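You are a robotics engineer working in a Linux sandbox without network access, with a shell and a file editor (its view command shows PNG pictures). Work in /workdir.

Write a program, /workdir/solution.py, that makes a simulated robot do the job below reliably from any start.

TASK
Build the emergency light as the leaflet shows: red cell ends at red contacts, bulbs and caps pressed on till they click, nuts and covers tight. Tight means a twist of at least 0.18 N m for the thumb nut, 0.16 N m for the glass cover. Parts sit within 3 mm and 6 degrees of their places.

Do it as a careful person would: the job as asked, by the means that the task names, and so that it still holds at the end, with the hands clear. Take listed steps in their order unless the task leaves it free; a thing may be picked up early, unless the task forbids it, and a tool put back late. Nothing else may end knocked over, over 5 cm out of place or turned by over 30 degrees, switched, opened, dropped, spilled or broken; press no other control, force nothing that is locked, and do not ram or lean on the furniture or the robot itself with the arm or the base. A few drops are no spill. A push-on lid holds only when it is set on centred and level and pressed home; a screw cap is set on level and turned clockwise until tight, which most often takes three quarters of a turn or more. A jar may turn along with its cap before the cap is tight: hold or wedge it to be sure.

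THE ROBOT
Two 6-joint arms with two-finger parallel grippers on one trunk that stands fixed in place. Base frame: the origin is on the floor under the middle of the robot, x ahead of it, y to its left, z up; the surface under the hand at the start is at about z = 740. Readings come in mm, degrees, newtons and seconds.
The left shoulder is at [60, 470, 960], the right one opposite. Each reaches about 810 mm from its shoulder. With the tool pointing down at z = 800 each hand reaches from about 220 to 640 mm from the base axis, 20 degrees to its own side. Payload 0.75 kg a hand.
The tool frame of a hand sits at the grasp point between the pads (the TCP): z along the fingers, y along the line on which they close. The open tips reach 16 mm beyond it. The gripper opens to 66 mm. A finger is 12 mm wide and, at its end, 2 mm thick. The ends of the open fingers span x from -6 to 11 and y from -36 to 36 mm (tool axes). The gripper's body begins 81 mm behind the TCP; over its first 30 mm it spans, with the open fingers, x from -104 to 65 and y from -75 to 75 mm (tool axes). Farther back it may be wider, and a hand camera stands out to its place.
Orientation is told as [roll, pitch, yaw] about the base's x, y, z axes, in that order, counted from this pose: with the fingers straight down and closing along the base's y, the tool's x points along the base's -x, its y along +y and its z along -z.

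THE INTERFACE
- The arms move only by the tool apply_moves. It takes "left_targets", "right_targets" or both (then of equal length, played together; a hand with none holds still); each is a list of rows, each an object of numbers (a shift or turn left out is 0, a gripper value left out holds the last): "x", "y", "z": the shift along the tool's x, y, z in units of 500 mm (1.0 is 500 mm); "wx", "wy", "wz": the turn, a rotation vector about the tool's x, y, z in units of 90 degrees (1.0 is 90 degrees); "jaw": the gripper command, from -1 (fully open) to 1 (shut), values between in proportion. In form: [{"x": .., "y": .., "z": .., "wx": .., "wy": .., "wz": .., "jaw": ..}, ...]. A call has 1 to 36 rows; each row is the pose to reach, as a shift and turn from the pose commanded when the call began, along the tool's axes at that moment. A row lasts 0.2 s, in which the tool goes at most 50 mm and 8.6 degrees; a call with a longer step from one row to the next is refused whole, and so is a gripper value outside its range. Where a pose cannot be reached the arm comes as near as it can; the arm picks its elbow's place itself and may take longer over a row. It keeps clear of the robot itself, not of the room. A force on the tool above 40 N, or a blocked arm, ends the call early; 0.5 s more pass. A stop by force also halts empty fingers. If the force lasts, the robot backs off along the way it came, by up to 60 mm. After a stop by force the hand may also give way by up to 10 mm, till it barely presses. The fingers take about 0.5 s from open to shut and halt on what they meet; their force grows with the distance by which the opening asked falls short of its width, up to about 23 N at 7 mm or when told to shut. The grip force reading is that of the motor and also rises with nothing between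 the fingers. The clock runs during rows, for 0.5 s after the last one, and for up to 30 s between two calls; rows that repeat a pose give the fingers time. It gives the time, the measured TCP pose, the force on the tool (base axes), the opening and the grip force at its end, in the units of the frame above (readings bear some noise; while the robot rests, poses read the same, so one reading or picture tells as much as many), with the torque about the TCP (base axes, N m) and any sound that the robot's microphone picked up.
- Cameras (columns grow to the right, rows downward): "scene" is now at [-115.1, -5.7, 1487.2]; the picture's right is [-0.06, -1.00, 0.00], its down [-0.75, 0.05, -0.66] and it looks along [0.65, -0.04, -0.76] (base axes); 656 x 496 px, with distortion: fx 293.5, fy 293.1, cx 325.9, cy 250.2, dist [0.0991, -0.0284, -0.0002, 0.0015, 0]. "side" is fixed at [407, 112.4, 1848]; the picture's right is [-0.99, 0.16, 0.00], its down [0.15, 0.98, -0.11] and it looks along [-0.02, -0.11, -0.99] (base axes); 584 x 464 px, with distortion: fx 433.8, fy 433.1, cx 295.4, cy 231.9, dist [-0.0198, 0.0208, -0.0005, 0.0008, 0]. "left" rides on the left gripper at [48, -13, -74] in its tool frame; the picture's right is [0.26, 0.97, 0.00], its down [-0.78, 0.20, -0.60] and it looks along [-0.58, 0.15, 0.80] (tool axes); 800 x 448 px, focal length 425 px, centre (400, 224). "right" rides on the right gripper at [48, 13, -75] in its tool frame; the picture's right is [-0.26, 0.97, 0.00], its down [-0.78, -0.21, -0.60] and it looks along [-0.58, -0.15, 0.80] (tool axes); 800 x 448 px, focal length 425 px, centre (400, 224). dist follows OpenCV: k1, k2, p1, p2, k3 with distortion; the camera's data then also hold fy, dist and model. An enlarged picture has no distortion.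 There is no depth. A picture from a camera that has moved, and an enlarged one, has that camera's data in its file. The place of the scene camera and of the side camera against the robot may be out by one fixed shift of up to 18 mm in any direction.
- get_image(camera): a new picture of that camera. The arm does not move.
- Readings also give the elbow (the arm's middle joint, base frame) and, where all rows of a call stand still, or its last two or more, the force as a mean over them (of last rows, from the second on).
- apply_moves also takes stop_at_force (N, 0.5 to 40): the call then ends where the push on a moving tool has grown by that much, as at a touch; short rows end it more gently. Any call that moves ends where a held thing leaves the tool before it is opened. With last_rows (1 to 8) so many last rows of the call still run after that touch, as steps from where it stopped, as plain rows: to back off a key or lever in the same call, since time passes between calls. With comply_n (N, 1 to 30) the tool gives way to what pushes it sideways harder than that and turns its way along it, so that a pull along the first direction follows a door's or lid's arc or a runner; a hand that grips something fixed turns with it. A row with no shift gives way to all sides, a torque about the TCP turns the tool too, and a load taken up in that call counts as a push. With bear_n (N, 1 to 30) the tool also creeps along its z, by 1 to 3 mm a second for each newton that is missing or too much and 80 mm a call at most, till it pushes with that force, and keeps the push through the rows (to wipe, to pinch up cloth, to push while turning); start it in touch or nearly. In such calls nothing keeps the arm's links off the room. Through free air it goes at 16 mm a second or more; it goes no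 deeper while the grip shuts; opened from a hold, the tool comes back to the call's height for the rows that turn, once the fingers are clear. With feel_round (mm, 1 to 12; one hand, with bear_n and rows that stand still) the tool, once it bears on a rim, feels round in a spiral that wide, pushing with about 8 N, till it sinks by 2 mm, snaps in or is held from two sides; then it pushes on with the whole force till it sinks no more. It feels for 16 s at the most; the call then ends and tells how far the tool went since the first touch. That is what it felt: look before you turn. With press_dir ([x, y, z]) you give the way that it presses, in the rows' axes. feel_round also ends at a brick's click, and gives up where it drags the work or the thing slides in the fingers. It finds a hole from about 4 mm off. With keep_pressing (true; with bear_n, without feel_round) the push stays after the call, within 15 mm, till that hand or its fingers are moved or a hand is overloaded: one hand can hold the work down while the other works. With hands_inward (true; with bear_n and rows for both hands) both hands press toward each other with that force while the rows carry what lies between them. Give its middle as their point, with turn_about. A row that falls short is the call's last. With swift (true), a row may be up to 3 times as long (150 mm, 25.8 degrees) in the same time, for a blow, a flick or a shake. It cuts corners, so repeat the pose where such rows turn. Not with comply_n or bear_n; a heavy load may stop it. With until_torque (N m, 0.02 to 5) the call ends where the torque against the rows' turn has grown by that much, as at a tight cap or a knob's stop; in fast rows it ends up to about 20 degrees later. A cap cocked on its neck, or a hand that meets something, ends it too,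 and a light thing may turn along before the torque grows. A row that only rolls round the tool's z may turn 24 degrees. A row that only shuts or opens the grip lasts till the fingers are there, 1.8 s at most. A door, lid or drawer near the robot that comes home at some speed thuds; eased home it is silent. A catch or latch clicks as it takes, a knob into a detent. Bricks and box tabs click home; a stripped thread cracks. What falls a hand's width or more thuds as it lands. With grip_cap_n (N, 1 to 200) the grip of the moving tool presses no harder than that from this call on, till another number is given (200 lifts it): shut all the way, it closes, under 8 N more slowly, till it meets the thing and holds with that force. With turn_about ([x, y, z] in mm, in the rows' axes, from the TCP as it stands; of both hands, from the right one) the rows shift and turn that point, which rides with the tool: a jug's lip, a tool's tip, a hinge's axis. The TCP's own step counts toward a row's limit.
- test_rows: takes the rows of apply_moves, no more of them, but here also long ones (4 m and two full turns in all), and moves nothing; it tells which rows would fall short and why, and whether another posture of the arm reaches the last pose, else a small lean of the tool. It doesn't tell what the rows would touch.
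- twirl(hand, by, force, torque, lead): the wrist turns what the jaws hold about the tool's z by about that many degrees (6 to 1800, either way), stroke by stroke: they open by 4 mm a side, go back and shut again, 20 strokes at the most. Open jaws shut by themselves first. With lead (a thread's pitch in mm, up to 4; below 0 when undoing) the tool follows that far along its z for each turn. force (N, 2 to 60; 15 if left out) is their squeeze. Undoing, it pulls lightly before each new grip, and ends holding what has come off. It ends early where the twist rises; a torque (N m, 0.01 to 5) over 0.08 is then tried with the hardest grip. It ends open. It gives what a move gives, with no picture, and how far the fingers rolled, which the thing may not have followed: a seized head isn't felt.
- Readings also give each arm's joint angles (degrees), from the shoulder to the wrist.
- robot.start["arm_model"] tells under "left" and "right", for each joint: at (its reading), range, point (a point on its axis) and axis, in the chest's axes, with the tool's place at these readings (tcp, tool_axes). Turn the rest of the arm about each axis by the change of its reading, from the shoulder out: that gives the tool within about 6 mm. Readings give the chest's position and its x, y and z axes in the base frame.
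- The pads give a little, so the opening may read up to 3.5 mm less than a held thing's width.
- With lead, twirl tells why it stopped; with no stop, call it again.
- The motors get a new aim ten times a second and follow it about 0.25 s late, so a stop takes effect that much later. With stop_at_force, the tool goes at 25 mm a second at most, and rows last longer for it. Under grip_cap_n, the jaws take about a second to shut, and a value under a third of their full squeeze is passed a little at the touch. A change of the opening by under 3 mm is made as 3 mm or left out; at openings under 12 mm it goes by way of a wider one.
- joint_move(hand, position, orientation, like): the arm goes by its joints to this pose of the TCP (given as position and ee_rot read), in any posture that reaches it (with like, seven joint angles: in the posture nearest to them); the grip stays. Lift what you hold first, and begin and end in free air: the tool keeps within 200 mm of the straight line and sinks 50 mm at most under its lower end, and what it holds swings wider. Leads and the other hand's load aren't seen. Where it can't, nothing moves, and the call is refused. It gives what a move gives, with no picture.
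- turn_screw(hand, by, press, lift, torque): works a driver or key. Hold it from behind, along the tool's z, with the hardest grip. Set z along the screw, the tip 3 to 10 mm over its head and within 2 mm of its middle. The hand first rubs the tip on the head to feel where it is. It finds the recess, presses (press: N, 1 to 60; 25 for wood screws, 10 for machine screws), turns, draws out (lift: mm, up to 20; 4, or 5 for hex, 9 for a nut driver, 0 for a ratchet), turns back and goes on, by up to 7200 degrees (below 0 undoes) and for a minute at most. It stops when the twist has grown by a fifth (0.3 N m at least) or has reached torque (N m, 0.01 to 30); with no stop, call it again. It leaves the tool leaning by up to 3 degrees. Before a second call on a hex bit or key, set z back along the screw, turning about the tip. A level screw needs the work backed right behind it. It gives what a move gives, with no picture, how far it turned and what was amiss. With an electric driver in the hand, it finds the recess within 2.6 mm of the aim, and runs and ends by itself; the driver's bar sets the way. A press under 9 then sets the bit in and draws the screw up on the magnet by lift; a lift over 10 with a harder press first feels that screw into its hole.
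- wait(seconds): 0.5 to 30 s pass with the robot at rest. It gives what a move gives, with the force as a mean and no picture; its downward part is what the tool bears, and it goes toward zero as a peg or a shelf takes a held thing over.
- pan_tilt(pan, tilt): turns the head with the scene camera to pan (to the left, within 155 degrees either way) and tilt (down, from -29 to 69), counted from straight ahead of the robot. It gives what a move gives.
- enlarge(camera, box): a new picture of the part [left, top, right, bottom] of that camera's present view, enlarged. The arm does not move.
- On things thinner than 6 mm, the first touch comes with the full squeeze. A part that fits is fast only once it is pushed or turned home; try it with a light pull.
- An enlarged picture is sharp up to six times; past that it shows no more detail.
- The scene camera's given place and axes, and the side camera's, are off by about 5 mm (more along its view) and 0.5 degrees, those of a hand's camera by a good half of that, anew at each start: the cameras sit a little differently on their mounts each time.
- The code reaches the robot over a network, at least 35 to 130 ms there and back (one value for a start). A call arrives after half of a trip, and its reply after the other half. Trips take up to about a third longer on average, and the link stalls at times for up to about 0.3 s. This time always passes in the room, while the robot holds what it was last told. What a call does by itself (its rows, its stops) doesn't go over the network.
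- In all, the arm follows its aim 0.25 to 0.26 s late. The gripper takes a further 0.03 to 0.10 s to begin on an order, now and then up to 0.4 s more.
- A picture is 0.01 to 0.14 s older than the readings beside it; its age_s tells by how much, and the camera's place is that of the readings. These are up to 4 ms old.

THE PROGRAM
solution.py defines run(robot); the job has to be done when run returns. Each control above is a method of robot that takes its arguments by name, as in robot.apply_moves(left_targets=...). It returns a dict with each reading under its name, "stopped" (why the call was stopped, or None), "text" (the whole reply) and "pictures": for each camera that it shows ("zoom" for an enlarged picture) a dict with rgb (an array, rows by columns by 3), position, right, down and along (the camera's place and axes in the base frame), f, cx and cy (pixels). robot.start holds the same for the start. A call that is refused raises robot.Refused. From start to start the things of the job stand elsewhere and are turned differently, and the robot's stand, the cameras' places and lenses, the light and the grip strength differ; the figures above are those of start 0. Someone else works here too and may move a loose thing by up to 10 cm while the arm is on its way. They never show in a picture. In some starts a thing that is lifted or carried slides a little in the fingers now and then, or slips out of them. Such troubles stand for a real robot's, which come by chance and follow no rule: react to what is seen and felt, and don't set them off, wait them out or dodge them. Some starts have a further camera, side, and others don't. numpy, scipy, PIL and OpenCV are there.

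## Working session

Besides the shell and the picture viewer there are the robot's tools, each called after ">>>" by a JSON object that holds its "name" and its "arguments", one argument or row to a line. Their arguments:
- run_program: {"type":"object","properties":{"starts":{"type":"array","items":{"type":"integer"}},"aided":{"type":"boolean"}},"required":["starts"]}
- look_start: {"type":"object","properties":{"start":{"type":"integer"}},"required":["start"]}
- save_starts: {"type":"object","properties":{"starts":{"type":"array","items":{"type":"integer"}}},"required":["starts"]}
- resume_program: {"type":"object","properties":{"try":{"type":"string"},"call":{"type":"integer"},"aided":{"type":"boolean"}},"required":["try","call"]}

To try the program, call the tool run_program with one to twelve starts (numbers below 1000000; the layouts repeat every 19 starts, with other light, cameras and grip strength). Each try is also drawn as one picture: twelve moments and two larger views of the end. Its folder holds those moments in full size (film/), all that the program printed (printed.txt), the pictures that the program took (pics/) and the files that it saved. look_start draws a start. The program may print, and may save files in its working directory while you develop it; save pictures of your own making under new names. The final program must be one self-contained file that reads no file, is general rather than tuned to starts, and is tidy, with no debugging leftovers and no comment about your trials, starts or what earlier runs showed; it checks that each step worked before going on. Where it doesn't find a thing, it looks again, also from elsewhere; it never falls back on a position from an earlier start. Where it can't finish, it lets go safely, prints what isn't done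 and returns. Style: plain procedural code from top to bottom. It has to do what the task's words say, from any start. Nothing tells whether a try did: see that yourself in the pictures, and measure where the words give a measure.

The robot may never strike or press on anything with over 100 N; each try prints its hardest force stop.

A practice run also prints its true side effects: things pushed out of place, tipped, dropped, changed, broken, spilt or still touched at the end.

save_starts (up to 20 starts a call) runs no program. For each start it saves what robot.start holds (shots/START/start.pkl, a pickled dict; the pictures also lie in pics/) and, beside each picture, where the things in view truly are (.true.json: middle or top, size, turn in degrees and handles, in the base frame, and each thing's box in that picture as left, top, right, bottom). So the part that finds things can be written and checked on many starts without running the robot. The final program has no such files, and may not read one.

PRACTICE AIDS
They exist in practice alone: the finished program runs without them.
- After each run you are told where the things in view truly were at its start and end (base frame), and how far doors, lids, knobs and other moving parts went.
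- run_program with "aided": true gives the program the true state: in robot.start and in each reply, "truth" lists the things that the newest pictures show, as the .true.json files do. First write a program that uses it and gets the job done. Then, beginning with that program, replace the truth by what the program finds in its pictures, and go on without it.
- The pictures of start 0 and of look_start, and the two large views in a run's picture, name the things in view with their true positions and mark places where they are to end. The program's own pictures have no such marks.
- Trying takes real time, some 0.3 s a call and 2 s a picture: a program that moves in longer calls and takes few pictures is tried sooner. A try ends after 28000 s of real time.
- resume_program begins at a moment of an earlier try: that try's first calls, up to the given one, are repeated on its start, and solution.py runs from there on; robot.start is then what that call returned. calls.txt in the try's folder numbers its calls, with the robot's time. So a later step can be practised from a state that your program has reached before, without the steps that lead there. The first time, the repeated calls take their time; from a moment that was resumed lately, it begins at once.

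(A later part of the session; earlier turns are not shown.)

```bash
cd /workdir && cat dev/p6_calib.py dev/p7_plan.py
```

```text
# ---------------------------------------------------------------- trimming the arms and cameras

TRIM_SPREAD = np.array([1, 1, 1, 3, 3, 3, 5, 5, 5, 3, 3, 3, 0.4, 0.4, 0.4])


def attitude(yaw, tilt=0.0, lean=0.0):
    """Fingers down, then leant about the tool's x, tilted about its y and turned about the vertical."""
    return turn(z=yaw) @ turn(y=tilt) @ turn(x=lean) @ FINGERS_DOWN


def look_pose(hand, point, R, distance):
    """The pose in which the hand's camera has the point just above the middle of its picture."""
    mount = camera_mount(hand)
    return frame(R, point - R @ (mount[:3, :3] @ (0, -0.12 * distance, distance) + mount[:3, 3]))


def varied_looks(hand, points, count):
    """Poses that look at the points with the joints as different as can be."""
    poses = [look_pose(hand, point, attitude(yaw, tilt, lean), distance) for point in points for yaw in range(-180, 180, 30)
             for tilt in (-20, 0, 25) for lean in (-25, 0, 25) for distance in (215, 290)]
    poses = [T for T in poses if T[2, 3] > 865 and T[0, 3] > 260 and reachable(hand, T) and hand_clearance(T, 66) > 20]
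    if not poses:
        return []
    angles = np.array([joints_for(hand, T) for T in poses]) / (20, 30, 40, 25, 25, 70)
    chosen = [np.linalg.norm(angles - angles.mean(0), axis=1).argmin()]
    while len(chosen) < count:
        chosen.append(np.linalg.norm(angles[:, None] - angles[chosen], axis=2).min(1).argmax())
    return [poses[i] for i in chosen[:1] + sorted(chosen[1:], key=lambda i: angles[i, 5])]


def sight(view, thing, doubt):
    """Fits a large thing freely to one view in which it may be off by so many pixels; gives pose, share of edges and weights."""
    solids, T = body(thing)
    tries = [shift_search(view, solids, nudged(T, (0, 0, 0, 0, 0, yaw)), (), doubt, doubt / 18) for yaw in (-4, 0, 4)]
    T, quality, firmness = fit([view], solids, max(tries, key=lambda t: t[0])[1], (), (30, 30, 30, 6, 6, 6), (16, 12, 8, 5, 3, 3))
    spread = np.linalg.inv(firmness + 1e-4 * np.eye(6)) + np.diag([0.6] * 3 + [0.2] * 3) ** 2
    return T, quality, np.linalg.cholesky(np.linalg.inv(spread)).T


def solve_trims(sightings, landmarks, guesses):
    """Sets the trims of both arms and the places of the landmarks so that all sightings agree; gives each one's misfit."""
    def unpack(values):
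        trims = dict(zip(HANDS, values[:30].reshape(2, 15) * TRIM_SPREAD))
        common = np.r_[values[30:32] * 12, 0, 0, 0, values[32]]
        return trims, [nudged(T, common + (4 * x, 4 * y, 0, 0, 0, yaw)) for T, (x, y, yaw) in zip(guesses, values[33:].reshape(-1, 3))]

    def misfit(values):
        trims, poses = unpack(values)
        return np.concatenate([weights @ gap_between(true_pose(hand, q, trims[hand]) @ camera_mount(hand, trims[hand]) @ seen, poses[number])
                               for hand, q, number, seen, weights in sightings] + [values])
    result = least_squares(misfit, np.zeros(33 + 3 * len(landmarks)), loss='soft_l1', f_scale=2.5, xtol=1e-4)
    trims, poses = unpack(result.x)
    for hand in HANDS:
        arms[hand]['trim'] = trims[hand]
    for thing, T in zip(landmarks, poses):
        thing['pose'] = T
    return np.linalg.norm(result.fun[:6 * len(sightings)].reshape(-1, 6), axis=1)


def calibrate():
    """Each hand looks at the housing and the plate from many sides; that tells where its fingers and camera truly are."""
    landmarks = things_of('housing') + things_of('front plate')
    guesses, sightings = [thing['pose'] for thing in landmarks], []
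    for hand in HANDS:
        points = [thing['pose'][:3, 3] + (0, 50 * SIDE[hand], 15) for thing in landmarks]
        for T in varied_looks(hand, points, 9):
            try:
                go(hand, T)
            except Trouble:
                continue
            view = hand_view(hand)
            known = sum(sighting[0] == hand for sighting in sightings)
            for number, thing in enumerate(landmarks):
                seen, quality, weights = sight(view, thing, 120 if known < 2 else 60)
                note('sight', hand, number, quality, gap_between(seen, thing['pose']))
                if quality > 0.6:
                    sightings.append((hand, joints(hand), number, inverse(view['T']) @ seen, weights))
            if sightings:
                misfits = solve_trims(sightings, landmarks, guesses)
        park(hand)
    if min(sum(sighting[0] == hand for sighting in sightings) for hand in HANDS) < 5:
        raise Trouble('the hands have not seen the housing and the plate well enough')
    note('misfits', misfits, [arms[hand]['trim'] for hand in HANDS])
    solve_trims([sighting for sighting, misfit in zip(sightings, misfits) if misfit < 8], landmarks, guesses)


def table_plan(views):
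    return plan_view(views, (170, -560), (860, 700))


def trim_all():
    """Finds the housing and the plate, and trims the arms and the scene camera by them."""
    for hand in HANDS:
        park(hand)
    plan = table_plan(scene_views())
    world['things'] = recognise(plan, ['housing', 'front plate'], [])
    if len(world['things']) < 2:
        raise Trouble('the housing or the front plate is not in sight')
    world['stand'] = dict(things_of('front plate')[0])
    map_room(plan)
    seen = [thing['pose'][:3, 3] for thing in world['things']]
    for thing in world['things']:
        thing['pose'] = levelled(thing['pose'], TABLE_Z + STAND_Z * (thing['kind'] == 'front plate'))
    calibrate()
    world['scene_shift'] = np.mean([thing['pose'][:3, 3] - place for thing, place in zip(world['things'], seen)], 0)
    world['stand'] = dict(things_of('front plate')[0])
    things_of('housing')[0]['seat'] = np.eye(4)


def get_bearings():
    """Trims the robot; if that fails, it turns its head and looks again."""
    for pan in (12, -12):
        try:
            return trim_all()
        except Trouble as trouble:
            print(f'Trying again: {trouble}.')
            ask('pan_tilt', pan=pan, tilt=48)
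            world['scene'] = ask('get_image', camera='scene')['pictures']['scene']
    trim_all()


# ---------------------------------------------------------------- keeping track of the things

def levelled(T, z=None):
    return level(T[0, 3], T[1, 3], T[2, 3] if z is None else z, heading(T))


def forget(thing):
    world['things'] = [other for other in world['things'] if other is not thing]


def support():
    """The housing, or the plate once it covers the housing."""
    return [thing for thing in things_of('housing') + things_of('front plate') if 'seat' in thing][-1]


def move_work(pose):
    """Notes a new pose of the support, and of all that goes with it."""
    T = pose @ inverse(support()['seat'])
    for thing in built():
        thing['pose'] = T @ thing['seat']


def find_work(view, pivot, yaws, doubt):
    """Searches a view for the support, turned about a point and shifted by up to so many pixels; gives its pose and the share of edges."""
    base, start, tries, fits = support(), support()['pose'], [], []
    for yaw in yaws:
        move_work(frame(turn(z=yaw), pivot) @ frame(p=-pivot) @ start)
        tries.append(shift_search(view, *body(base), neighbours(base, built()), doubt, doubt / 18, 140))
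    for _, pose in sorted(tries, key=lambda found: -found[0])[:3]:
        move_work(pose)
        fits.append(refit([view], base, built(), (6, 6, 2, 0.6, 0.6, 3), (10, 7, 5, 3)))
    move_work(start)
    return max(fits, key=lambda found: found[1])


def gone(plan, thing):
    """Whether a plan view shows bare table where a thing was."""
    column, row = project(plan, thing['pose'][:3, 3]).astype(int)
    return 0 <= row < plan['seen'].shape[0] and 0 <= column < plan['seen'].shape[1] and bare_table(plan)[row, column]


def survey():
    """Looks the table over with the scene camera, and notes anew where the things are."""
    for hand in HANDS:
        park(hand)
    plan, base = table_plan(scene_views()), support()
    _, quality = refit([plan], base, built(), (3, 3, 3, 0.3, 0.3, 1), (4, 3))
    note('survey work', quality)
    if quality < 0.6:
        pose, better = max((find_work(plan, base['pose'][:3, 3], range(-60, 61, 5), doubt) for doubt in (45, 110)), key=lambda found: found[1])
        note('refound', better, gap_between(pose, base['pose']))
        if better > max(quality + 0.1, 0.5):
            move_work(levelled(pose, TABLE_Z + base['seat'][2, 3]))
    earlier = [thing for thing in world['things'] if 'seat' not in thing and 'astray' not in thing]
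    known = [thing for thing in world['things'] if 'seat' in thing or 'astray' in thing]
    world['things'] = known + recognise(plan, KINDS, known)
    for thing in earlier:
        if not gone(plan, thing) and len(things_of(thing['kind'])) < KINDS[thing['kind']]['count']:
            if not any(overlap(thing, other) for other in world['things'] if 'seat' not in other):
                world['things'].append(thing)
    map_room(plan)
    note('survey', [(thing['kind'][:3] + thing['kind'][-3:], thing['pose'][:2, 3].round(), thing.get('score', 0)) for thing in world['things'] if 'seat' not in thing])


def search(name):
    """Looks for a thing with the hands' cameras: first where the scene camera sees no bare table, then all over it."""
    room = world['room']
    unexplained = cv2.blur((~room['bare'] & (room['heights'] < 30)).astype(np.float32), (160, 160))
    points = [np.array((x, y, TABLE_Z)) for x in (280, 460, 640) for y in (-380, -190, 0, 190, 380, 570)]
    for point in sorted(points, key=lambda point: -unexplained[pixels_at(room['plan'], point)]):
        hand = min(HANDS, key=lambda hand: np.linalg.norm(point - SHOULDER[hand]))
        make_way(hand)
        for T in varied_looks(hand, [point], 2):
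            go(hand, T, 66)
            world['things'] += recognise(plan_view([hand_view(hand)], point[:2] - 190, point[:2] + 190), KINDS, world['things'])
            note('search', point, len(world['things']))
            if loose(name):
                return
    raise Trouble(f'no {name} is in sight')


# ---------------------------------------------------------------- choosing grips and ways

ORDER = ('cell', 'surge module', 'mains terminal', 'charger module', 'front plate', 'thumb nut',
         'green cap', 'red cap', 'bulb', 'reflector', 'glass cover')
PAD = np.array([2.5, 0.0, 11.0])
GRIP_HEIGHT = {'cell': 9, 'charger module': 16, 'surge module': 14, 'mains terminal': 12, 'thumb nut': 11,
               'green cap': 9, 'red cap': 9, 'bulb': 18, 'reflector': 24, 'glass cover': 24, 'front plate': 11, 'housing': 35}
PITCH = {'thumb nut': 1.0, 'glass cover': 2.0}
CLICKING = ('green cap', 'red cap', 'bulb')
LIFT = 42.0


def seats(name):
    """The places of a kind of thing, in the housing's frame."""
    if name == 'cell':
        return [level(x, 0, FLOOR_Z - 1.2, 90 if i % 2 == 0 else -90) for i, x in enumerate(CELL_X)]
    if name in POCKETS:
        return [level(*POCKETS[name][:2], FLOOR_Z)]
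    if name in ('green cap', 'red cap'):
        return [level(0, PEG_Y if name == 'green cap' else -PEG_Y, WALL_Z + BLOCK_Z)]
    if name == 'front plate':
        return [level(0, 0, WALL_Z)]
    return [level((STUD_X if name == 'thumb nut' else LAMP_X) * side, 0, WALL_Z + PLATE_Z) for side in (-1, 1)]


def free_seats(name):
    filled = [thing['seat'][:3, 3] for thing in built() if thing['kind'] == name]
    return [seat for seat in seats(name) if all(np.linalg.norm(seat[:3, 3] - place) > 5 for place in filled)]


def seat_pose(seat, height=0.0):
    return shifted(things_of('housing')[0]['pose'] @ seat, height * UP)


def grips(name, upright=False):
    """The ways to hold a kind of thing, the most upright first: each with its cost, its width and the tool's pose on the thing."""
    kind = KINDS[name]
    widths = {'front plate': (24, 99), 'housing': (99, 4)}.get(name, [2 * half for half in kind['half']])
    places = [(x, y) for x in (0, -35, 35, -70, 70) for y in (-58, 58)] if name == 'housing' else [(0, 0)]
    for tilt in [0] if upright else sorted(range(-48, 49, 8), key=abs):
        for x, y in places:
            for yaw in (0, 180, 90, 270) if kind['fold'] else (0,):
                width, R, pad = widths[yaw % 180 == 0], attitude(yaw, tilt), PAD * (not upright, 1, 1)
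                if width < 60:
                    yield dict(cost=(tilt / 20) ** 2 + abs(tilt) / 40 + abs(x) / 100, width=width,
                               pose=frame(R, (x, y, GRIP_HEIGHT[name] + 0.04 * abs(tilt)) - R @ pad))


def turned(T, yaws):
    return [T @ level(0, 0, 0, yaw) for yaw in yaws]


def alike(name, T):
    """The poses in which a thing looks as it does in this one."""
    return turned(T, range(0, 360, KINDS[name]['fold'] or 15))


def hover_over(T, name):
    """Where the hand looks at a thing before it takes it: with the fingertips clear of its top."""
    back = KINDS[name]['height'] - GRIP_HEIGHT[name] + 28
    return shifted(T, (UP - T[:3, 2]) / (1 - T[2, 2]) * back)


def strain(hand, T, heavy=False):
    """A cost for the posture, which is endless out of reach.

    A stretched arm or a straight wrist moves badly, the more so under load. A pose in which a step has failed is shunned too.
    """
    if not reachable(hand, T):
        return np.inf
    q = joints_for(hand, T)
    straight = max((70 if heavy else 52) - q[2], 0) / 9
    stretch = max(q[1] - 60, 0) / 6 + straight + max(straight - 0.5, 0) ** 2
    near_trunk = max(150 - carry(T, (-110, 0, -120))[0], 0) / 30
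    tried = sum(np.linalg.norm(T[:2, 3] - other[:2, 3]) < 25 and np.sum(T[:3, :3] * other[:3, :3]) > 2.9 for other in world['failed'])
    return stretch + abs(q[3]) / 60 + max(q[4] - 105, 28 - q[4], 0) / 12 + (q[5] / 150) ** 2 + near_trunk + tried


def best_stance(hand, thing, options):
    """The cheapest of options = [(cost, tool pose, gap)] that the hand can reach, with room for it there and above."""
    best = (np.inf, None, None)
    for cost, T, gap in sorted(((cost + strain(hand, T, reach_of(thing) > 100), T, gap) for cost, T, gap in options), key=lambda option: option[0]):
        if cost >= best[0]:
            break
        above = [shifted(T, LIFT * UP), hover_over(T, thing['kind'])]
        cost += max(strain(hand, pose) for pose in above) / 10
        if cost < best[0]:
            room = min(hand_clearance(pose, gap, [thing]) for pose in [T, shifted(T, 0.4 * LIFT * UP)] + above)
            if room > 0.8 and cost + max(8 - room, 0) / 4 < best[0]:
                best = (cost + max(8 - room, 0) / 4, T, gap)
    return best


def pick_stance(hand, thing, grip):
    """The fingers may close on an oblong thing askew; they then turn it straight."""
    if not KINDS[thing['kind']]['fold']:
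        return best_stance(hand, thing, [(0, T @ grip['pose'], min(grip['width'] + 14, 66)) for T in alike(thing['kind'], thing['pose'])])
    most = {'cell': 50, 'charger module': 40, 'front plate': 0, 'housing': 0}.get(thing['kind'], 20)
    skews, options = range(-most, most + 1, 10), []
    for skew, T in zip(skews, turned(thing['pose'], skews)):
        gaps = (gap for gap in np.arange(grip['width'] + 12, 67, 4)
                if not skew or distance_to(*body(thing), carry(T @ grip['pose'], finger_skin(gap))) > 4.5)
        options += [(abs(skew) / 8 + (skew / 30) ** 2, T @ grip['pose'], gap) for gap in islice(gaps, 1)]
    return best_stance(hand, thing, options)


def place_stance(hand, thing, grip, goals):
    return best_stance(hand, thing, [(0, T @ grip['pose'], min(grip['width'] + 7, 66)) for T in goals])


def cheapest(plans):
    return min(plans, key=lambda plan: plan['cost'], default=dict(cost=np.inf))


def plan_carry(hand, thing, goals, upright=False):
    """The best way for one hand to take a thing and put it in one of the goal poses; its cost is endless if there is none."""
    best = dict(cost=np.inf)
    for grip in grips(thing['kind'], upright):
        if best['cost'] <= grip['cost']:
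            continue
        place_cost, place, _ = place_stance(hand, thing, grip, goals)
        if grip['cost'] + place_cost < best['cost']:
            pick_cost, pick, gap = pick_stance(hand, thing, grip)
            if grip['cost'] + place_cost + pick_cost < best['cost']:
                best = dict(cost=grip['cost'] + place_cost + pick_cost, hand=hand, thing=thing, width=grip['width'], grip=grip['pose'],
                            pick=pick, gap=gap, goal=place @ inverse(grip['pose']))
    return best


def least_cost(name, stance, upright=False):
    """The lowest cost of a stance over all grips."""
    best = np.inf
    for grip in grips(name, upright):
        if grip['cost'] < best:
            best = min(best, grip['cost'] + stance(grip)[0])
    return best


def seat_costs(name, goals):
    """How well each hand reaches the best of the goal poses."""
    thing = loose(name)[0]
    return {hand: least_cost(name, lambda grip: place_stance(hand, thing, grip, goals), name in PITCH) for hand in HANDS}


def free_spots(thing, giver, taker):
    """Places on the bare table with room round them, those that both hands reach most easily first."""
    room = world['room']
    free = room['bare'] & ~covered(room['plan'], [other for other in world['things'] if other is not thing])
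    spots = np.array([(x, y, TABLE_Z) for x in range(240, 600, 10) for y in range(-500, 600, 10)])
    spare = cv2.distanceTransform(free.astype(np.uint8), cv2.DIST_L2, 3)[pixels_at(room['plan'], spots)] - reach_of(thing)
    far = [np.linalg.norm((spots - SHOULDER[hand])[:, :2], axis=1) for hand in (giver, taker)]
    cost = (np.maximum(far[0] - 520, 0) / 60) ** 2 + (np.maximum(far[1] - 510, 0) / (25 if thing['kind'] in PITCH else 50)) ** 2
    cost += np.maximum(30 - spare, 0) / 15 + np.maximum(300 - spots[:, 0], 0) / 40 + np.linalg.norm(spots - thing['pose'][:3, 3], axis=1) / 2000
    chosen = []
    for spot in spots[spare > 4][np.argsort(cost[spare > 4])]:
        if len(chosen) < 10 and all(np.linalg.norm(spot - other) > 35 for other in chosen):
            chosen.append(spot)
    return chosen


def plan_relay(name, goals):
    """The best way to set a thing down at a spot from which a hand can take it to one of the goals."""
    places = seat_costs(name, goals)
    picks = [(least_cost(name, lambda grip: pick_stance(hand, thing, grip)), hand, thing) for hand in HANDS for thing in loose(name)]
    pairs = sorted(((cost + places[taker], giver, taker, thing) for cost, giver, thing in picks for taker in HANDS), key=lambda pair: pair[0])
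    best = dict(cost=np.inf)
    for least, giver, taker, thing in pairs:
        for spot in free_spots(thing, giver, taker):
            if best['cost'] <= least + 2.5:
                break
            for pose in turned(frame(p=spot), range(0, KINDS[name]['fold'] or 1, 30)):
                onward = plan_carry(taker, dict(thing, pose=pose), goals, name in PITCH)['cost']
                if onward < best['cost']:
                    plan = plan_carry(giver, thing, alike(name, pose))
                    best = cheapest([best, dict(plan, cost=plan['cost'] + onward)])
    return dict(best, cost=best['cost'] + 3, relay=True)


def overreach(hand, points):
    """By how many steps of 30 mm the points lie beyond the easy reach of the upright hand."""
    return np.maximum(np.linalg.norm((points - SHOULDER[hand])[..., :2], axis=-1) - 548, 0) / 30


def awkwardness(name, shifts):
    """For each shift of the housing: how badly the hands would then reach the free seats, the next ones above all."""
    total = 0
    for rank, kind in enumerate(ORDER[ORDER.index(name):]):
        weight = (2 if rank == 0 else 1) * (0.25 if ORDER.index(name) <= ORDER.index('thumb nut') < ORDER.index(kind) else 1)
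        fetch = [min([(overreach(hand, thing['pose'][:3, 3]) / 2) ** 2 for thing in loose(kind)] + [2]) for hand in HANDS]
        for seat in free_seats(kind):
            over = np.array([overreach(hand, seat_pose(seat)[:3, 3] + shifts) for hand in HANDS])
            total += weight * (((over.T / 2) ** 2 + fetch).min(1) + (kind in PITCH or kind in CLICKING) * 1.5 * over.min(0) ** 2)
    return total


def overhang(thing):
    """How far a thing has to be drawn away from the robot before it can rise past the edge of its platform."""
    return max(PLATFORM_X + 8 - carry(thing['pose'], foot_of(thing))[:, 0].min(), 0)


def slides_freely(shift):
    """Whether the housing has room all along a shift, and leaves room to lift the plate."""
    rim = np.array([(x, y) for x in np.linspace(-115, 115, 24) for y in (-60, 60)] + [(x, y) for x in (-115, 115) for y in np.linspace(-60, 60, 13)]
                   + [(x, y) for x in (-142, -128, 128, 142) for y in (-12, 0, 12)])
    length = np.linalg.norm(shift)
    ways = [(shift * share, min(0.2 * length * share - 5, 7)) for share in np.linspace(1, 0, int(length / 12) + 2)[1:-1]]
    ends = [(shift, 7)] + [(shift - (overhang(plate), 0, 0), 5) for plate in loose('front plate')]
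    return all(clearance(carry(seat_pose(np.eye(4)), [(x, y, z) for x, y in rim + margin * np.sign(rim) for z in (8, 14)]) + way, built()) > 4
               for way, margin in ends + ways)


def plan_shift(name, worth):
    """The best way to slide the housing towards the hands, if it gains that much."""
    base = support()
    shifts = np.array([(x, y, 0) for x in range(-160, 41, 10) for y in range(-240, 241, 10) if np.hypot(x, y) > 35])
    costs = awkwardness(name, shifts) + np.linalg.norm(shifts, axis=1) / 100
    for i in np.argsort(costs)[:np.sum(costs < awkwardness(name, np.zeros((1, 3))) - worth)]:
        if slides_freely(shifts[i]):
            pulling = [hand for hand in HANDS if (SHOULDER[hand] - base['pose'][:3, 3]) @ shifts[i] > 0]
            plan = cheapest(plan_carry(hand, base, [shifted(base['pose'], shifts[i])]) for hand in pulling)
            if plan['cost'] < 14:
                return plan
    return dict(cost=np.inf)


def fingertip(R):
    """The point of the fingertips that bears on a top when the tool is turned like this."""
    return np.array([2.6 - np.clip(42 * R[2, 0], -5.9, 5.9), 0, 16])


def top_of(kind):
    return min(kind['solids'][:, 4].max(), kind['height'] + 1)


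def plan_touch(thing, gap):
    """The hand and the pose in which its fingertips stand on a thing's top, as upright as can be."""
    kind = KINDS[thing['kind']]
    top, yaws = thing['pose'][:3, 3] + top_of(kind) * UP, range(0, 360, 90 if kind['fold'] else 15)
    attitudes = [(tilt, attitude(heading(thing['pose']) + yaw, tilt)) for tilt in range(-40, 41, 8) for yaw in yaws]
    options = [(abs(tilt) * (0.1 if kind['fold'] else 0.4), frame(R, top - R @ fingertip(R)), gap) for tilt, R in attitudes]
    stances = [(*best_stance(hand, thing, options), hand) for hand in HANDS]
    _, T, _, hand = min(stances, key=lambda stance: stance[0] + np.linalg.norm(tool(stance[3])[:3, 3] - top) / 800)
    if T is None:
        raise Trouble(f"no hand reaches the top of the {thing['kind']}")
    return hand, T
```

```bash
cd /workdir && cat dev/p8_handle.py
```

```text
# ---------------------------------------------------------------- taking and placing

# Heights of a thing's foot over its seat: where it is clear of all, where it meets its guides, and where it comes to rest.
HEIGHTS = {'cell': (48, 15.6, 0), 'surge module': (48, 4, 0), 'mains terminal': (48, 4, 0), 'charger module': (48, 4, 0),
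           'front plate': (35, 16, 0), 'thumb nut': (35, 12, 6), 'green cap': (30, 6, 1), 'red cap': (30, 6, 1),
           'bulb': (40, 7, 1.5), 'reflector': (42, 10, 0), 'glass cover': (50, 10, 5)}
TIGHT = {'thumb nut': 0.18, 'glass cover': 0.16}
# How far a thing may seem to lie beside or above its seat, and how much of its edges has to show there.
LEEWAY = {'cell': (4, 4, 0.8), 'front plate': (15, 5.5, 0.6), 'reflector': (2.5, 2, 0.65)}
# Ways in which a thing may have moved in the fingers: millimetres across the camera's view, and degrees of swing.
SLIPS = [(across, 0) for across in (0, -3.5, 3.5, -7, 7)] + [(across, swing) for swing in (9, -9, 18, -18, 27, -27) for across in (0, -4, 4)]


def locate(view, thing, doubt):
    """Fits a thing that stands within so many millimetres of its noted place; gives its pose and the share of edges found."""
    kind, others = KINDS[thing['kind']], neighbours(thing, world['things'])
    sightline = thing['pose'][:3, 3] + 0.7 * kind['height'] * UP - view['T'][:3, 3]
    reach = doubt * view['f'] / np.linalg.norm(sightline)
    yaws = (0,) if not kind['fold'] else (-7, 0, 7, 180) if thing['kind'] == 'cell' else (-4, 0, 4)
    tries = [shift_search(view, kind['solids'], T @ kind['model'], others, reach, reach / 16) for T in turned(thing['pose'], yaws)]
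    guess, fits = max(tries, key=lambda found: found[0])[1], []
    for depth in (0, -5, 5, -10, 10):
        start = shifted(guess, depth * sightline / np.linalg.norm(sightline))
        T, quality, _ = fit([dict(view, plain=0.6)], kind['solids'], start, others, (8, 8, 4, 0.5, 0.5, 8), (12, 8, 5, 3))
        fits.append((T @ inverse(kind['model']), quality))
    return max(fits, key=lambda found: found[1] - 0.005 * abs(found[0][2, 3] - thing['pose'][2, 3]))


def held_pose(hand):
    return tool(hand) @ arms[hand]['grip']


def holding(hand):
    """The opening of the fingers tells whether the thing is still between them."""
    return -5 < opening(hand) - arms[hand]['plan']['width'] < 3


def check_hold(hand):
    if not holding(hand):
        raise Trouble(f"the {hand} hand has no proper hold of the {arms[hand]['held']['kind']}")


def check_grip(hand, view):
    """Fits the held thing to a view of the hand's camera, and notes how it sits in the fingers; it may have slid or swung in them.

    Gives the share of its edges that were found.
    """
    check_hold(hand)
    arm, thing, fits = arms[hand], arms[hand]['held'], []
    thing['pose'], model = held_pose(hand), KINDS[thing['kind']]['model']
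    view = dict(view, T=camera_mount(hand), plain=0.6)
    others = [(solids, inverse(tool(hand)) @ T) for solids, T in neighbours(thing, world['things'])]
    spread, reaches = ((3, 2, 3, 3, 5, 3), (30, 20, 12, 8, 5, 3)) if reach_of(thing) > 100 else ((3, 1.5, 3, 1.5, 2.5, 1.5), (12, 8, 5, 3))
    over_ring = thing['kind'].endswith('cap') and overlap(thing, support())
    for across, swing in SLIPS[:1] if over_ring else SLIPS:
        for depth in (0,) if over_ring else (0, -4, 4, 8):
            moved = frame(turn(y=swing), PAD + turn(y=-30) @ (across, 0, depth)) @ frame(p=-PAD)
            T, quality, _ = fit([view], body(thing)[0], moved @ arm['grip'] @ model, others, spread, reaches, spacing=3.0)
            change = gap_between(frame(p=-PAD) @ T @ inverse(arm['grip'] @ model) @ frame(p=PAD), np.eye(4))
            fits.append((quality - 0.012 * np.linalg.norm(change[:3]) - 0.004 * np.linalg.norm(change[3:]), T @ inverse(model)))
        quality, grip = max(fits, key=lambda found: found[0])
        if quality > 0.8 - 0.003 * len(fits):
            break
    note('in hand', quality, gap_between(grip, arm['grip']), opening(hand), len(fits))
    if quality > 0.5:
        arm['grip'] = grip
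    thing['pose'] = held_pose(hand)
    return quality


def check_work(hand, view):
    """Fits the housing, or the plate once it covers the housing, to a hand's view. It may have turned under the hand."""
    base = support()
    prior = levelled(base['pose'], TABLE_Z + base['seat'][2, 3])
    pose, quality = refit([view], base, world['things'], (6, 6, 2, 0.6, 0.6, 3), (16, 10, 6, 3), prior=prior)
    if quality < 0.6:
        pose, quality = max((pose, quality), find_work(view, tool(hand)[:3, 3], range(-20, 21, 4), 50), key=lambda found: found[1])
    note('work', quality, gap_between(pose, base['pose']))
    if quality < 0.45:
        raise Trouble('the housing is not where it was')
    move_work(pose)


def look_at_work(hand):
    """One picture tells both where the housing is and how the thing sits in the fingers."""
    view = hand_view(hand)
    check_grip(hand, view)
    if arms[hand]['held']['kind'] != 'front plate':
        check_work(hand, view)


def rise(hand, height=LIFT):
    slide(hand, within_reach(hand, shifted(tool(hand), height * UP)))


def take(plan, T):
    """Lowers the open fingers round a thing and closes them on it."""
    hand, thing, name = plan['hand'], plan['thing'], plan['thing']['kind']
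    above = shifted(T, (KINDS[name]['height'] - GRIP_HEIGHT[name] + 12) * UP)
    slide(hand, above, plan['gap'])
    settle(hand, above, 2.0, 2)
    slide(hand, T)
    settle(hand, T, 1.8, 2)
    miss = gap_between(tool(hand), T)
    if np.linalg.norm(miss[:3]) > 5:
        raise Trouble(f'the fingers do not get round the {name}')
    set_jaws(hand, 0)
    note('closed', opening(hand), plan['width'], miss, world['reading'][hand + '_gripper_force'])
    grip = frame(p=(inverse(tool(hand)) @ T)[:3, 3] * (1, 0, 1)) @ inverse(plan['grip'])
    arms[hand].update(held=thing, grip=grip, plan=plan, origin=levelled(tool(hand) @ grip, thing['pose'][2, 3]))
    check_hold(hand)


def hover(hand, T, name, gap):
    """Brings a hand over the pose that it is to take up, and gives its view."""
    make_way(hand)
    go(hand, hover_over(T, name), gap)
    return hand_view(hand)


def grasp(plan):
    """Looks at a thing from close by and closes the fingers on it. Gives False if it lies so differently that a new plan is due."""
    thing, name, noted = plan['thing'], plan['thing']['kind'], plan['thing']['pose']
    view = hover(plan['hand'], plan['pick'], name, min(plan['gap'] + 20, 66))
    if 'seat' in thing:
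        check_work(plan['hand'], view)
    else:
        pose, quality = locate(view, thing, 18)
        note('hover', name, quality, gap_between(pose, noted))
        if quality < 0.5:
            forget(thing)
            world['misses'].append(thing)
            raise Trouble(f'the {name} is not where it was')
        thing['pose'] = levelled(pose)
    change = gap_between(thing['pose'], noted)
    if np.linalg.norm(change[:2]) > 9 or abs(change[5]) > 15:
        return False
    take(plan, thing['pose'] @ inverse(noted) @ plan['pick'])
    return True


def lift_off(hand):
    """Lifts the held thing; one that lies under the edge of the robot's platform is drawn out first."""
    arm = arms[hand]
    outward = np.array([overhang(arm['held']), 0, 0])
    if outward.any():
        rise(hand, 10)
        slide(hand, shifted(tool(hand), outward))
        arm['origin'] = shifted(arm['origin'], outward)
    rise(hand)
    askew = check_grip(hand, hand_view(hand)) < 0.4 or np.linalg.norm(turn_of(arm['grip'][:3, :3] @ arm['plan']['grip'][:3, :3])) > 12
    if askew and 'relay' not in arm['plan']:
        raise Trouble(f"the {arm['held']['kind']} has turned in the fingers")


def release(hand):
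    """Opens the fingers a little and lifts them off the thing."""
    arm = arms[hand]
    thing, arm['held'] = arm['held'], None
    thing['pose'] = tool(hand) @ arm['grip']
    relax(hand)
    set_jaws(hand, min(arm['plan']['width'] + 7, 66))
    rise(hand, KINDS[thing['kind']]['height'] - GRIP_HEIGHT[thing['kind']] + 30)


def carry_to(hand, pose, **options):
    slide(hand, pose @ inverse(arms[hand]['grip']), **options)


def set_down(hand, pose):
    """Sets the held thing down on the table, or where it came from."""
    thing = arms[hand]['held']
    go(hand, within_reach(hand, shifted(pose, 35 * UP) @ inverse(arms[hand]['grip'])))
    check_grip(hand, hand_view(hand))
    carry_to(hand, shifted(pose, 7 * UP))
    carry_to(hand, shifted(pose, -1.5 * UP), stride=5, free=False)
    note('down', gap_between(held_pose(hand), pose))
    release(hand)
    thing['pose'] = levelled(thing['pose'], pose[2, 3])


def set_in(hand, seat):
    """Lowers the held thing into its seat. If it stops on an edge, it is lifted and aimed anew, and in the end it feels its way."""
    name = arms[hand]['held']['kind']
    clear, entry, rest = HEIGHTS[name]
    go(hand, seat_pose(seat, clear) @ inverse(arms[hand]['grip']))
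    look_at_work(hand)
    settle(hand, seat_pose(seat, clear - 5) @ inverse(arms[hand]['grip']), 4.0, 1)
    for attempt in range(6):
        carry_to(hand, seat_pose(seat, entry + 5))
        look_at_work(hand)
        settle(hand, seat_pose(seat, entry + 3) @ inverse(arms[hand]['grip']), 1.7 if attempt == 0 else 1.0, 2)
        before = gap_between(held_pose(hand), seat_pose(seat))
        carry_to(hand, seat_pose(seat, rest - 2.5), stride=5, free=False)
        note('in', attempt, before, gap_between(held_pose(hand), seat_pose(seat)), np.array(world['reading'][hand + '_wrist_force']))
        if attempt > 1 and not seated(hand, seat, rest):
            play(hand, [arms[hand]['aim']] * 3, bear_n=6, feel_round=4, press_dir=(-tool(hand)[2, :3]).tolist())
            note('felt', gap_between(held_pose(hand), seat_pose(seat)))
        if seated(hand, seat, rest):
            return
    raise Trouble(f'the {name} does not go into its place')


def seated(hand, seat, rest):
    miss = gap_between(held_pose(hand), seat_pose(seat, rest))
    return miss[2] < 2.2 and np.linalg.norm(miss[:2]) < 5


def twist(hand):
    """The clockwise torque that the wrist keeps up, from three readings."""
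    readings = [world['reading']] + [ask('wait', seconds=0.5) for _ in range(2)]
    return np.mean([reading[hand + '_torque'][2] for reading in readings])


def roll_left(hand):
    return 160 + SIDE[hand] * arms[hand]['aim'][5]


def grip_anew(hand, thing, back, look=False):
    """Opens the fingers, rolls them back and closes them again on the axis of a nut or cover."""
    set_jaws(hand, min(arms[hand]['plan']['width'] + 12, 66))
    roll(hand, -back, 23)
    if look:
        check_work(hand, hand_view(hand))
    pose = seat_pose(thing['seat'], thing['thread'])
    settle(hand, level(*pose[:3, 3], heading(held_pose(hand))) @ inverse(arms[hand]['grip']), 2.0, 2)
    set_jaws(hand, 0)
    check_hold(hand)


def tighten(hand, wanted):
    """Turns on by small steps till the wrist keeps up that torque; gives the most that it was.

    The fingers may slip over a facet of the grip before they find their best hold on the next one.
    """
    twists = [0.0]
    while twists[-1] < wanted and len(twists) < 13 and roll_left(hand) > 0 and opening(hand) > arms[hand]['plan']['width'] - 2.5:
        roll(hand, 5 if twists[-1] < 0.15 else 3, 5)
        twists.append(twist(hand))
    note('twists', np.array(twists) * 100, opening(hand))
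    return max(twists)


def spin(hand, thing):
    """One stroke down the thread, slow near its end. It ends where the twist grows: at the thread's end, or at a jam, which is undone."""
    before, pitch = joints(hand)[5], PITCH[thing['kind']]
    by, step = (roll_left(hand), 18) if thing['thread'] > pitch + 0.5 else (min(roll_left(hand), 210), 6)
    stiff = roll(hand, by, step, pitch * by / 360, until_torque=0.1)['stopped'] or world['reading'][hand + '_torque'][2] > 0.13
    thing['thread'] = max(thing['thread'] - pitch * abs(joints(hand)[5] - before) / 360, 0)
    note('stroke', joints(hand)[5], thing['thread'], gap_between(held_pose(hand), seat_pose(thing['seat']))[:5], world['reading'][hand + '_torque'][2], bool(stiff))
    check_hold(hand)
    thing['snug'] = bool(stiff) and thing['thread'] < 1.8
    if stiff:
        relax(hand)
    if stiff and not thing['snug']:
        back = min(320 - roll_left(hand), 180)
        roll(hand, -back, 18)
        thing['thread'] += pitch * back / 360


def screw_on(hand, thing):
    """Turns the held nut or cover down its thread stroke by stroke, till the wrist's torque shows that it is tight."""
    name = thing['kind']
    relax(hand)
    for stroke in range(int(1.2 * HEIGHTS[name][2] / PITCH[name]) + 10):
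        if thing['snug']:
            grip_anew(hand, thing, max(130 - roll_left(hand), 10), look=True)
            most = tighten(hand, TIGHT[name] + 0.1)
            thing.update(fast=most > TIGHT[name] + 0.06, snug=most > 0.13)
            if thing['fast']:
                return
        else:
            if stroke:
                grip_anew(hand, thing, 320 - roll_left(hand))
            spin(hand, thing)
    if not thing['snug']:
        del thing['seat']
    raise Trouble(f'the {name} does not get tight')


def unseat(thing, pose, why):
    """Notes that a thing has missed its seat, so that it is taken up again."""
    del thing['seat']
    thing.update(pose=levelled(pose), astray=True, relayed=False)
    raise Trouble(f"the {thing['kind']} {why}")


def touch(thing, gap):
    """Sets the fingertips on the top of a thing in its seat; gives the hand and by how much the top stands too high."""
    hand, T = plan_touch(thing, gap)
    on_thing = inverse(thing['pose']) @ T
    check_work(hand, hover(hand, T, thing['kind'], 50))
    T = thing['pose'] @ on_thing
    slide(hand, shifted(T, 14 * UP), gap)
    slide(hand, shifted(T, 7 * UP), gap)
    settle(hand, shifted(T, 6 * UP), 1.3, 3)
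    slide(hand, shifted(T, -2.5 * UP), stride=4, free=False)
    note('touch', hand, np.degrees(np.arccos(-T[2, 2])), gap_between(tool(hand), T), np.array(world['reading'][hand + '_wrist_force']))
    return hand, tool(hand)[2, 3] - T[2, 3]


def clicked(thing):
    return world['clicks'] > thing['clicks']


def press_home(thing):
    """Presses a cap or a bulb down with the fingertips, harder each time, till it clicks."""
    hand, _ = touch(thing, 12 if thing['kind'] == 'bulb' else 0)
    q, T = joints(hand), tool(hand)
    for force in (7, 12, 17, 22, 27):
        if not clicked(thing) and np.linalg.norm(gap_between(tool(hand), T)[:2]) < 4:
            bear_down(hand, q, fingertip(T[:3, :3]), force)
            note('press', force, gap_between(tool(hand), T)[:3], np.array(world['reading'][hand + '_wrist_force']), clicked(thing))
    relax(hand)
    rise(hand, 30)


def check_seat(hand, thing, view):
    """Looks whether a thing sits in its place; if it doesn't, gives the pose in which it seems to lie."""
    if thing is not support():
        check_work(hand, view)
    pose, quality = locate(view, thing, 6)
    miss, (beside, above, share) = gap_between(pose, thing['pose']), LEEWAY[thing['kind']]
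    note('seen', thing['kind'], quality, miss)
    thing['sure'] = quality > share and np.linalg.norm(miss[:2]) < beside and miss[2] < above and np.linalg.norm(miss[3:]) < 4
    return pose


def shift_work(plan):
    """Slides the housing over the table."""
    hand = plan['hand']
    if grasp(plan):
        tow(hand, shifted(tool(hand), (plan['goal'] - held_pose(hand))[:3, 3] * (1, 1, 0)))
        note('towed', gap_between(held_pose(hand), plan['goal']))
        release(hand)
        move_work(levelled(support()['pose'], TABLE_Z + support()['seat'][2, 3]))
        check_work(hand, hand_view(hand))
```

```bash
cd /workdir && cat dev/p9_job.py dev/harness.py dev/mk.sh dev/nt.sh dev/ed.py dev/full.py
```

```text
# ---------------------------------------------------------------- the job

def install(plan):
    """Brings the held thing to its seat, screws it on if it has a thread, and lets go."""
    hand, thing, name = plan['hand'], plan['thing'], plan['thing']['kind']
    seat, clicks = inverse(seat_pose(np.eye(4))) @ plan['goal'], world['clicks']
    set_in(hand, seat)
    thing.update(seat=seat, thread=HEIGHTS[name][2], snug=False, fast=name not in TIGHT and name not in CLICKING, clicks=clicks, presses=0)
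    if name in TIGHT:
        screw_on(hand, thing)
    release(hand)
    thing['pose'] = seat_pose(seat)
    if name in LEEWAY:
        check_seat(hand, thing, hand_view(hand))


def secure(thing):
    """Makes a thing fast that has been set in, and makes sure of its seat."""
    name = thing['kind']
    if name in LEEWAY:
        hand, T = plan_touch(thing, 50)
        pose = check_seat(hand, thing, hover(hand, T, name, 50))
        if not thing['sure']:
            unseat(thing, pose, 'does not sit in its place')
    elif name in POCKETS:
        hand, height = touch(thing, 14)
        rise(hand, 30)
        if height > 2.2:
            unseat(thing, shifted(thing['pose'], height * UP), 'stands on the rim of its pocket')
    elif name in CLICKING:
        if not clicked(thing):
            thing['presses'] += 1
            press_home(thing)
        thing['fast'] = clicked(thing)
        if not thing['fast'] and thing['presses'] > 2:
            unseat(thing, thing['pose'], 'has not clicked')
    elif not thing['fast']:
        plan = cheapest(plan_carry(hand, thing, alike(name, thing['pose']), True) for hand in HANDS)
        if plan['cost'] == np.inf:
            raise Trouble(f'no hand reaches the {name}')
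        if grasp(dict(plan, pick=shifted(plan['pick'], thing['thread'] * UP))):
            screw_on(plan['hand'], thing)
            release(plan['hand'])
            thing['pose'] = seat_pose(thing['seat'])
    thing['sure'] = thing['fast']


def choose(name):
    """The next move for a kind of thing: to a seat, to a spot on the way there, or a slide of the housing towards the hands."""
    astray = 'astray' in loose(name)[0]
    plan = plan_shift(name, 3.5) if world['slides'].count(name) < 2 and not astray else dict(cost=np.inf)
    if plan['cost'] < np.inf:
        world['slides'].append(name)
        return dict(plan, shift=True)
    goals = [T for seat in free_seats(name) for T in alike(name, seat_pose(seat))]
    plan = cheapest(plan_carry(hand, thing, goals, name in PITCH) for hand in HANDS for thing in loose(name))
    plan['cost'] += 8 * astray
    if plan['cost'] > 7 and not plan.get('thing', {}).get('relayed'):
        plan = cheapest([plan, plan_relay(name, goals)])
    if plan['cost'] == np.inf:
        raise Trouble(f'the hands find no way to bring a {name} to its place')
    return plan


def advance(name):
    if not loose(name):
        search(name)
    plan = choose(name)
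    hand = plan['hand']
    note('=====', name, hand, 'shift' if 'shift' in plan else 'relay' if 'relay' in plan else '', plan['cost'], np.degrees(np.arccos(-plan['grip'][2, 2])), plan['thing']['pose'][:2, 3], plan['goal'][:2, 3], joints_for(hand, plan['goal'] @ plan['grip']))
    if name == 'front plate' and not {'shift', 'relay', 'astray'} & {*plan, *plan['thing']}:
        check_work(hand, hover(hand, plan['goal'] @ plan['grip'], name, 50))
        plan['goal'] = seat_pose(seats(name)[0])
    if 'shift' in plan:
        shift_work(plan)
    elif grasp(plan):
        lift_off(hand)
        if 'relay' in plan:
            set_down(hand, plan['goal'])
            plan['thing']['relayed'] = True
            plan['thing'].pop('astray', None)
        else:
            install(plan)


def free_hands():
    """Puts back what a hand still holds and lifts the hands clear."""
    for hand in HANDS:
        arm, thing = arms[hand], arms[hand]['held']
        if thing and 'seat' not in thing and holding(hand):
            rise(hand)
            set_down(hand, arm['origin'])
        elif thing:
            release(hand)
            if 'seat' in thing:
                move_work(levelled(support()['pose'], TABLE_Z + support()['seat'][2, 3]))
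            else:
                forget(thing)
        elif tool(hand)[2, 3] < 880:
            rise(hand)


def unsure(name):
    return [thing for thing in things_of(name) if 'seat' in thing and not thing.get('sure')]


def complete(name):
    """Fills all seats of one kind; after a setback it frees the hands, looks the table over and tries again."""
    setbacks, trouble = 0, None
    for _ in range(40):
        try:
            if trouble:
                free_hands()
                survey()
                trouble = None
            if unsure(name):
                secure(unsure(name)[0])
            elif free_seats(name):
                advance(name)
            else:
                return
        except Trouble as error:
            setbacks, trouble = setbacks + 1, error
            world['failed'] += [tool(hand) for hand in HANDS]
            note('TROUBLE', trouble)
            if setbacks > 7:
                raise
            print(f'Trying again: {trouble}.')
    raise Trouble(f'the {name} keeps getting away')


def withdraw():
    """Lets go of everything and moves the hands clear."""
    for _ in range(4):
        try:
            free_hands()
            for hand in HANDS:
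                park(hand)
            return
        except Trouble as trouble:
            print(f'Withdrawing: {trouble}.')


def run(robot):
    wake(robot)
    try:
        get_bearings()
        for name in ORDER:
            if name in ('cell', 'thumb nut'):
                survey()
            complete(name)
        print('The emergency light is built.')
    except Trouble as trouble:
        missing = [name for name in ORDER if free_seats(name) or unsure(name)]
        print(f"Stopped: {trouble}. Not done: {', '.join(missing)}.")
    withdraw()

# ======== development harness
import json as _json, pickle as _pickle, time as _time
np.set_printoptions(precision=2, suppress=True, linewidth=200)
DEV = dict(n=0, tag='', t0=_time.time())
class Spy:
    def __init__(self, robot):
        self.robot, self.start, self.Refused = robot, robot.start, robot.Refused
    def __getattr__(self, name):
        def f(**kw):
            try:
                r = getattr(self.robot, name)(**kw)
            except self.Refused as e:
                open('log.jsonl', 'a').write(_json.dumps(dict(n=DEV['n'], name=name, refused=str(e)))+'\n'); raise
            DEV['n'] += 1
            if 'truth' in r: DEV['truth'] = r['truth']
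            kw2 = {k: (dict(n=len(v), last=v[-1]) if k.endswith('_targets') else v) for k, v in kw.items()}
            open('log.jsonl', 'a').write(_json.dumps(dict(n=DEV['n'], name=name, tag=DEV['tag'], kw=kw2, aim={h: arms[h].get('aim') for h in HANDS},
                r={k: v for k, v in r.items() if k not in ('pictures', 'truth')}), default=lambda o: np.asarray(o).tolist())+'\n')
            if name in ('get_image', 'enlarge'):
                p = r['pictures']['zoom' if name == 'enlarge' else kw['camera']]
                _pickle.dump(dict(p, rgb=cv2.imencode('.jpg', p['rgb'], [cv2.IMWRITE_JPEG_QUALITY, 97, cv2.IMWRITE_JPEG_SAMPLING_FACTOR, cv2.IMWRITE_JPEG_SAMPLING_FACTOR_444])[1], cam=kw['camera'], tag=DEV['tag'], truth=r.get('truth'), things=world.get('things'), arms={h: {k: v for k, v in arms[h].items()} for h in HANDS},
                    r={k: v for k, v in (r if 'left_position' in r else world['reading']).items() if k not in ('pictures', 'text', 'truth', 'arm_model')}), open(f"p{DEV['n']:04d}.pkl", 'wb'))
            return r
        return f
def _fmt(a):
    if isinstance(a, (float, np.floating)): return '%.2f' % a
    if isinstance(a, np.ndarray): return '[' + ' '.join('%.1f' % x for x in a.ravel()) + ']'
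    if isinstance(a, (list, tuple)): return '(' + ' '.join(_fmt(x) for x in a) + ')'
    return str(a)
def note(*a):
    open('notes.txt', 'a').write('%d t%.0f ' % (DEV['n'], world['reading']['time']) + ' '.join(_fmt(x) for x in a) + '\n')
def checkpoint(name):
    _pickle.dump((DEV['n'], {k: v for k, v in world.items() if k not in ('robot', 'reading')}, arms), open(f'state_{name}.pkl', 'wb')); note('CHECKPOINT', name)
def restore(robot, path):
    n, w, a = _pickle.load(open(path, 'rb')); DEV['n'] = n
    world.update(w); world.update(robot=Spy(robot), reading=robot.start)
    for h in HANDS: arms[h].update(a[h]); arms[h].setdefault('held', None)
    world.setdefault('clicks', 0); world.setdefault('slides', []); world.setdefault('misses', []); world.setdefault('failed', []); world.setdefault('scene', world.get('cam')); take_reading(robot.start)
def tell(hand, what=''):
    r = world['reading']; note(what, 'F', np.array(r[hand + '_wrist_force']), 'M', np.array(r[hand + '_torque']) * 100, 'gap', r[hand + '_finger_gap'], r['stopped'], '|', ' '.join(l for l in r['text'].split('\n') if not l.startswith(('left_', 'right_', 'left joints', 'right joints', 'time', 'chest', 'head')))[:260])
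def truth_of(hand, thing):
    hand_view(hand); T = [t for t in DEV.get('truth') or [] if thing['kind'] in t['name']]; H = [t for t in DEV.get('truth') or [] if 'housing' in t['name']]
    if T and H:
        t = min(T, key=lambda t: np.linalg.norm(np.array(t['centre']) - thing['pose'][:3, 3])); Hp = level(*H[0]['centre'][:2], 740, H[0]['yaw'])
        note('TRUTH', thing['kind'], carry(inverse(Hp), t['centre']), 'foot', t['foot_top_z'][0] - 740, t['foot_top_z'][1] - 740, 'yaw', t['yaw'] - H[0]['yaw'], 'tilt', t['tilt'])
def restore_at(robot, run, state, call):
    restore(robot, f'/workdir/runs/{run}/state_{state}.pkl'); DEV['n'] = call
    d = next(d for d in map(_json.loads, open(f'/workdir/runs/{run}/log.jsonl')) if d['n'] == call + 1)
    for h in HANDS: arms[h]['aim'] = np.array(d['aim'][h])
cd /workdir; cat dev/p[0-9]_*.py dev/harness.py dev/$1.py > solution.py; python -m pyflakes solution.py 2>/dev/null | head; python -c "import ast;ast.parse(open('/workdir/solution.py').read())"
# compact notes: sh dev/nt.sh RUNDIR [from to]
awk -v a=${2:-0} -v b=${3:-99999} '$1>=a && $1<=b' /workdir/runs/$1/notes.txt | grep -v ' sight \|in hand 0.[5-9]\|work 0.[7-9]\|route\|hover .* 0.[6-9]\|closed\|CHECK\|misfits\|survey\|stroke' | cut -d' ' -f1,3- | cut -c1-150
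def sub(f,a,b):
    f='/workdir/dev/'+[g for g in __import__('os').listdir('/workdir/dev') if g.startswith(f+'_') or g==f][0]
    s=open(f).read(); assert s.count(a)==1,(f,a,s.count(a)); open(f,'w').write(s.replace(a,b))
def cut(f,a,b,new):
    f='/workdir/dev/'+[g for g in __import__('os').listdir('/workdir/dev') if g.startswith(f+'_') or g==f][0]
    s=open(f).read(); assert s.count(a)==1,(f,a,s.count(a)); i=s.index(a); j=s.index(b,i) if b else len(s); open(f,'w').write(s[:i]+new+s[j:])
_run, _complete = run, complete
def complete(name):
    checkpoint(name.split()[0]); DEV['tag']=name; _complete(name)
def run(robot):
    _run(Spy(robot)); note('END', _time.time()-DEV['t0'], _time.process_time())
```

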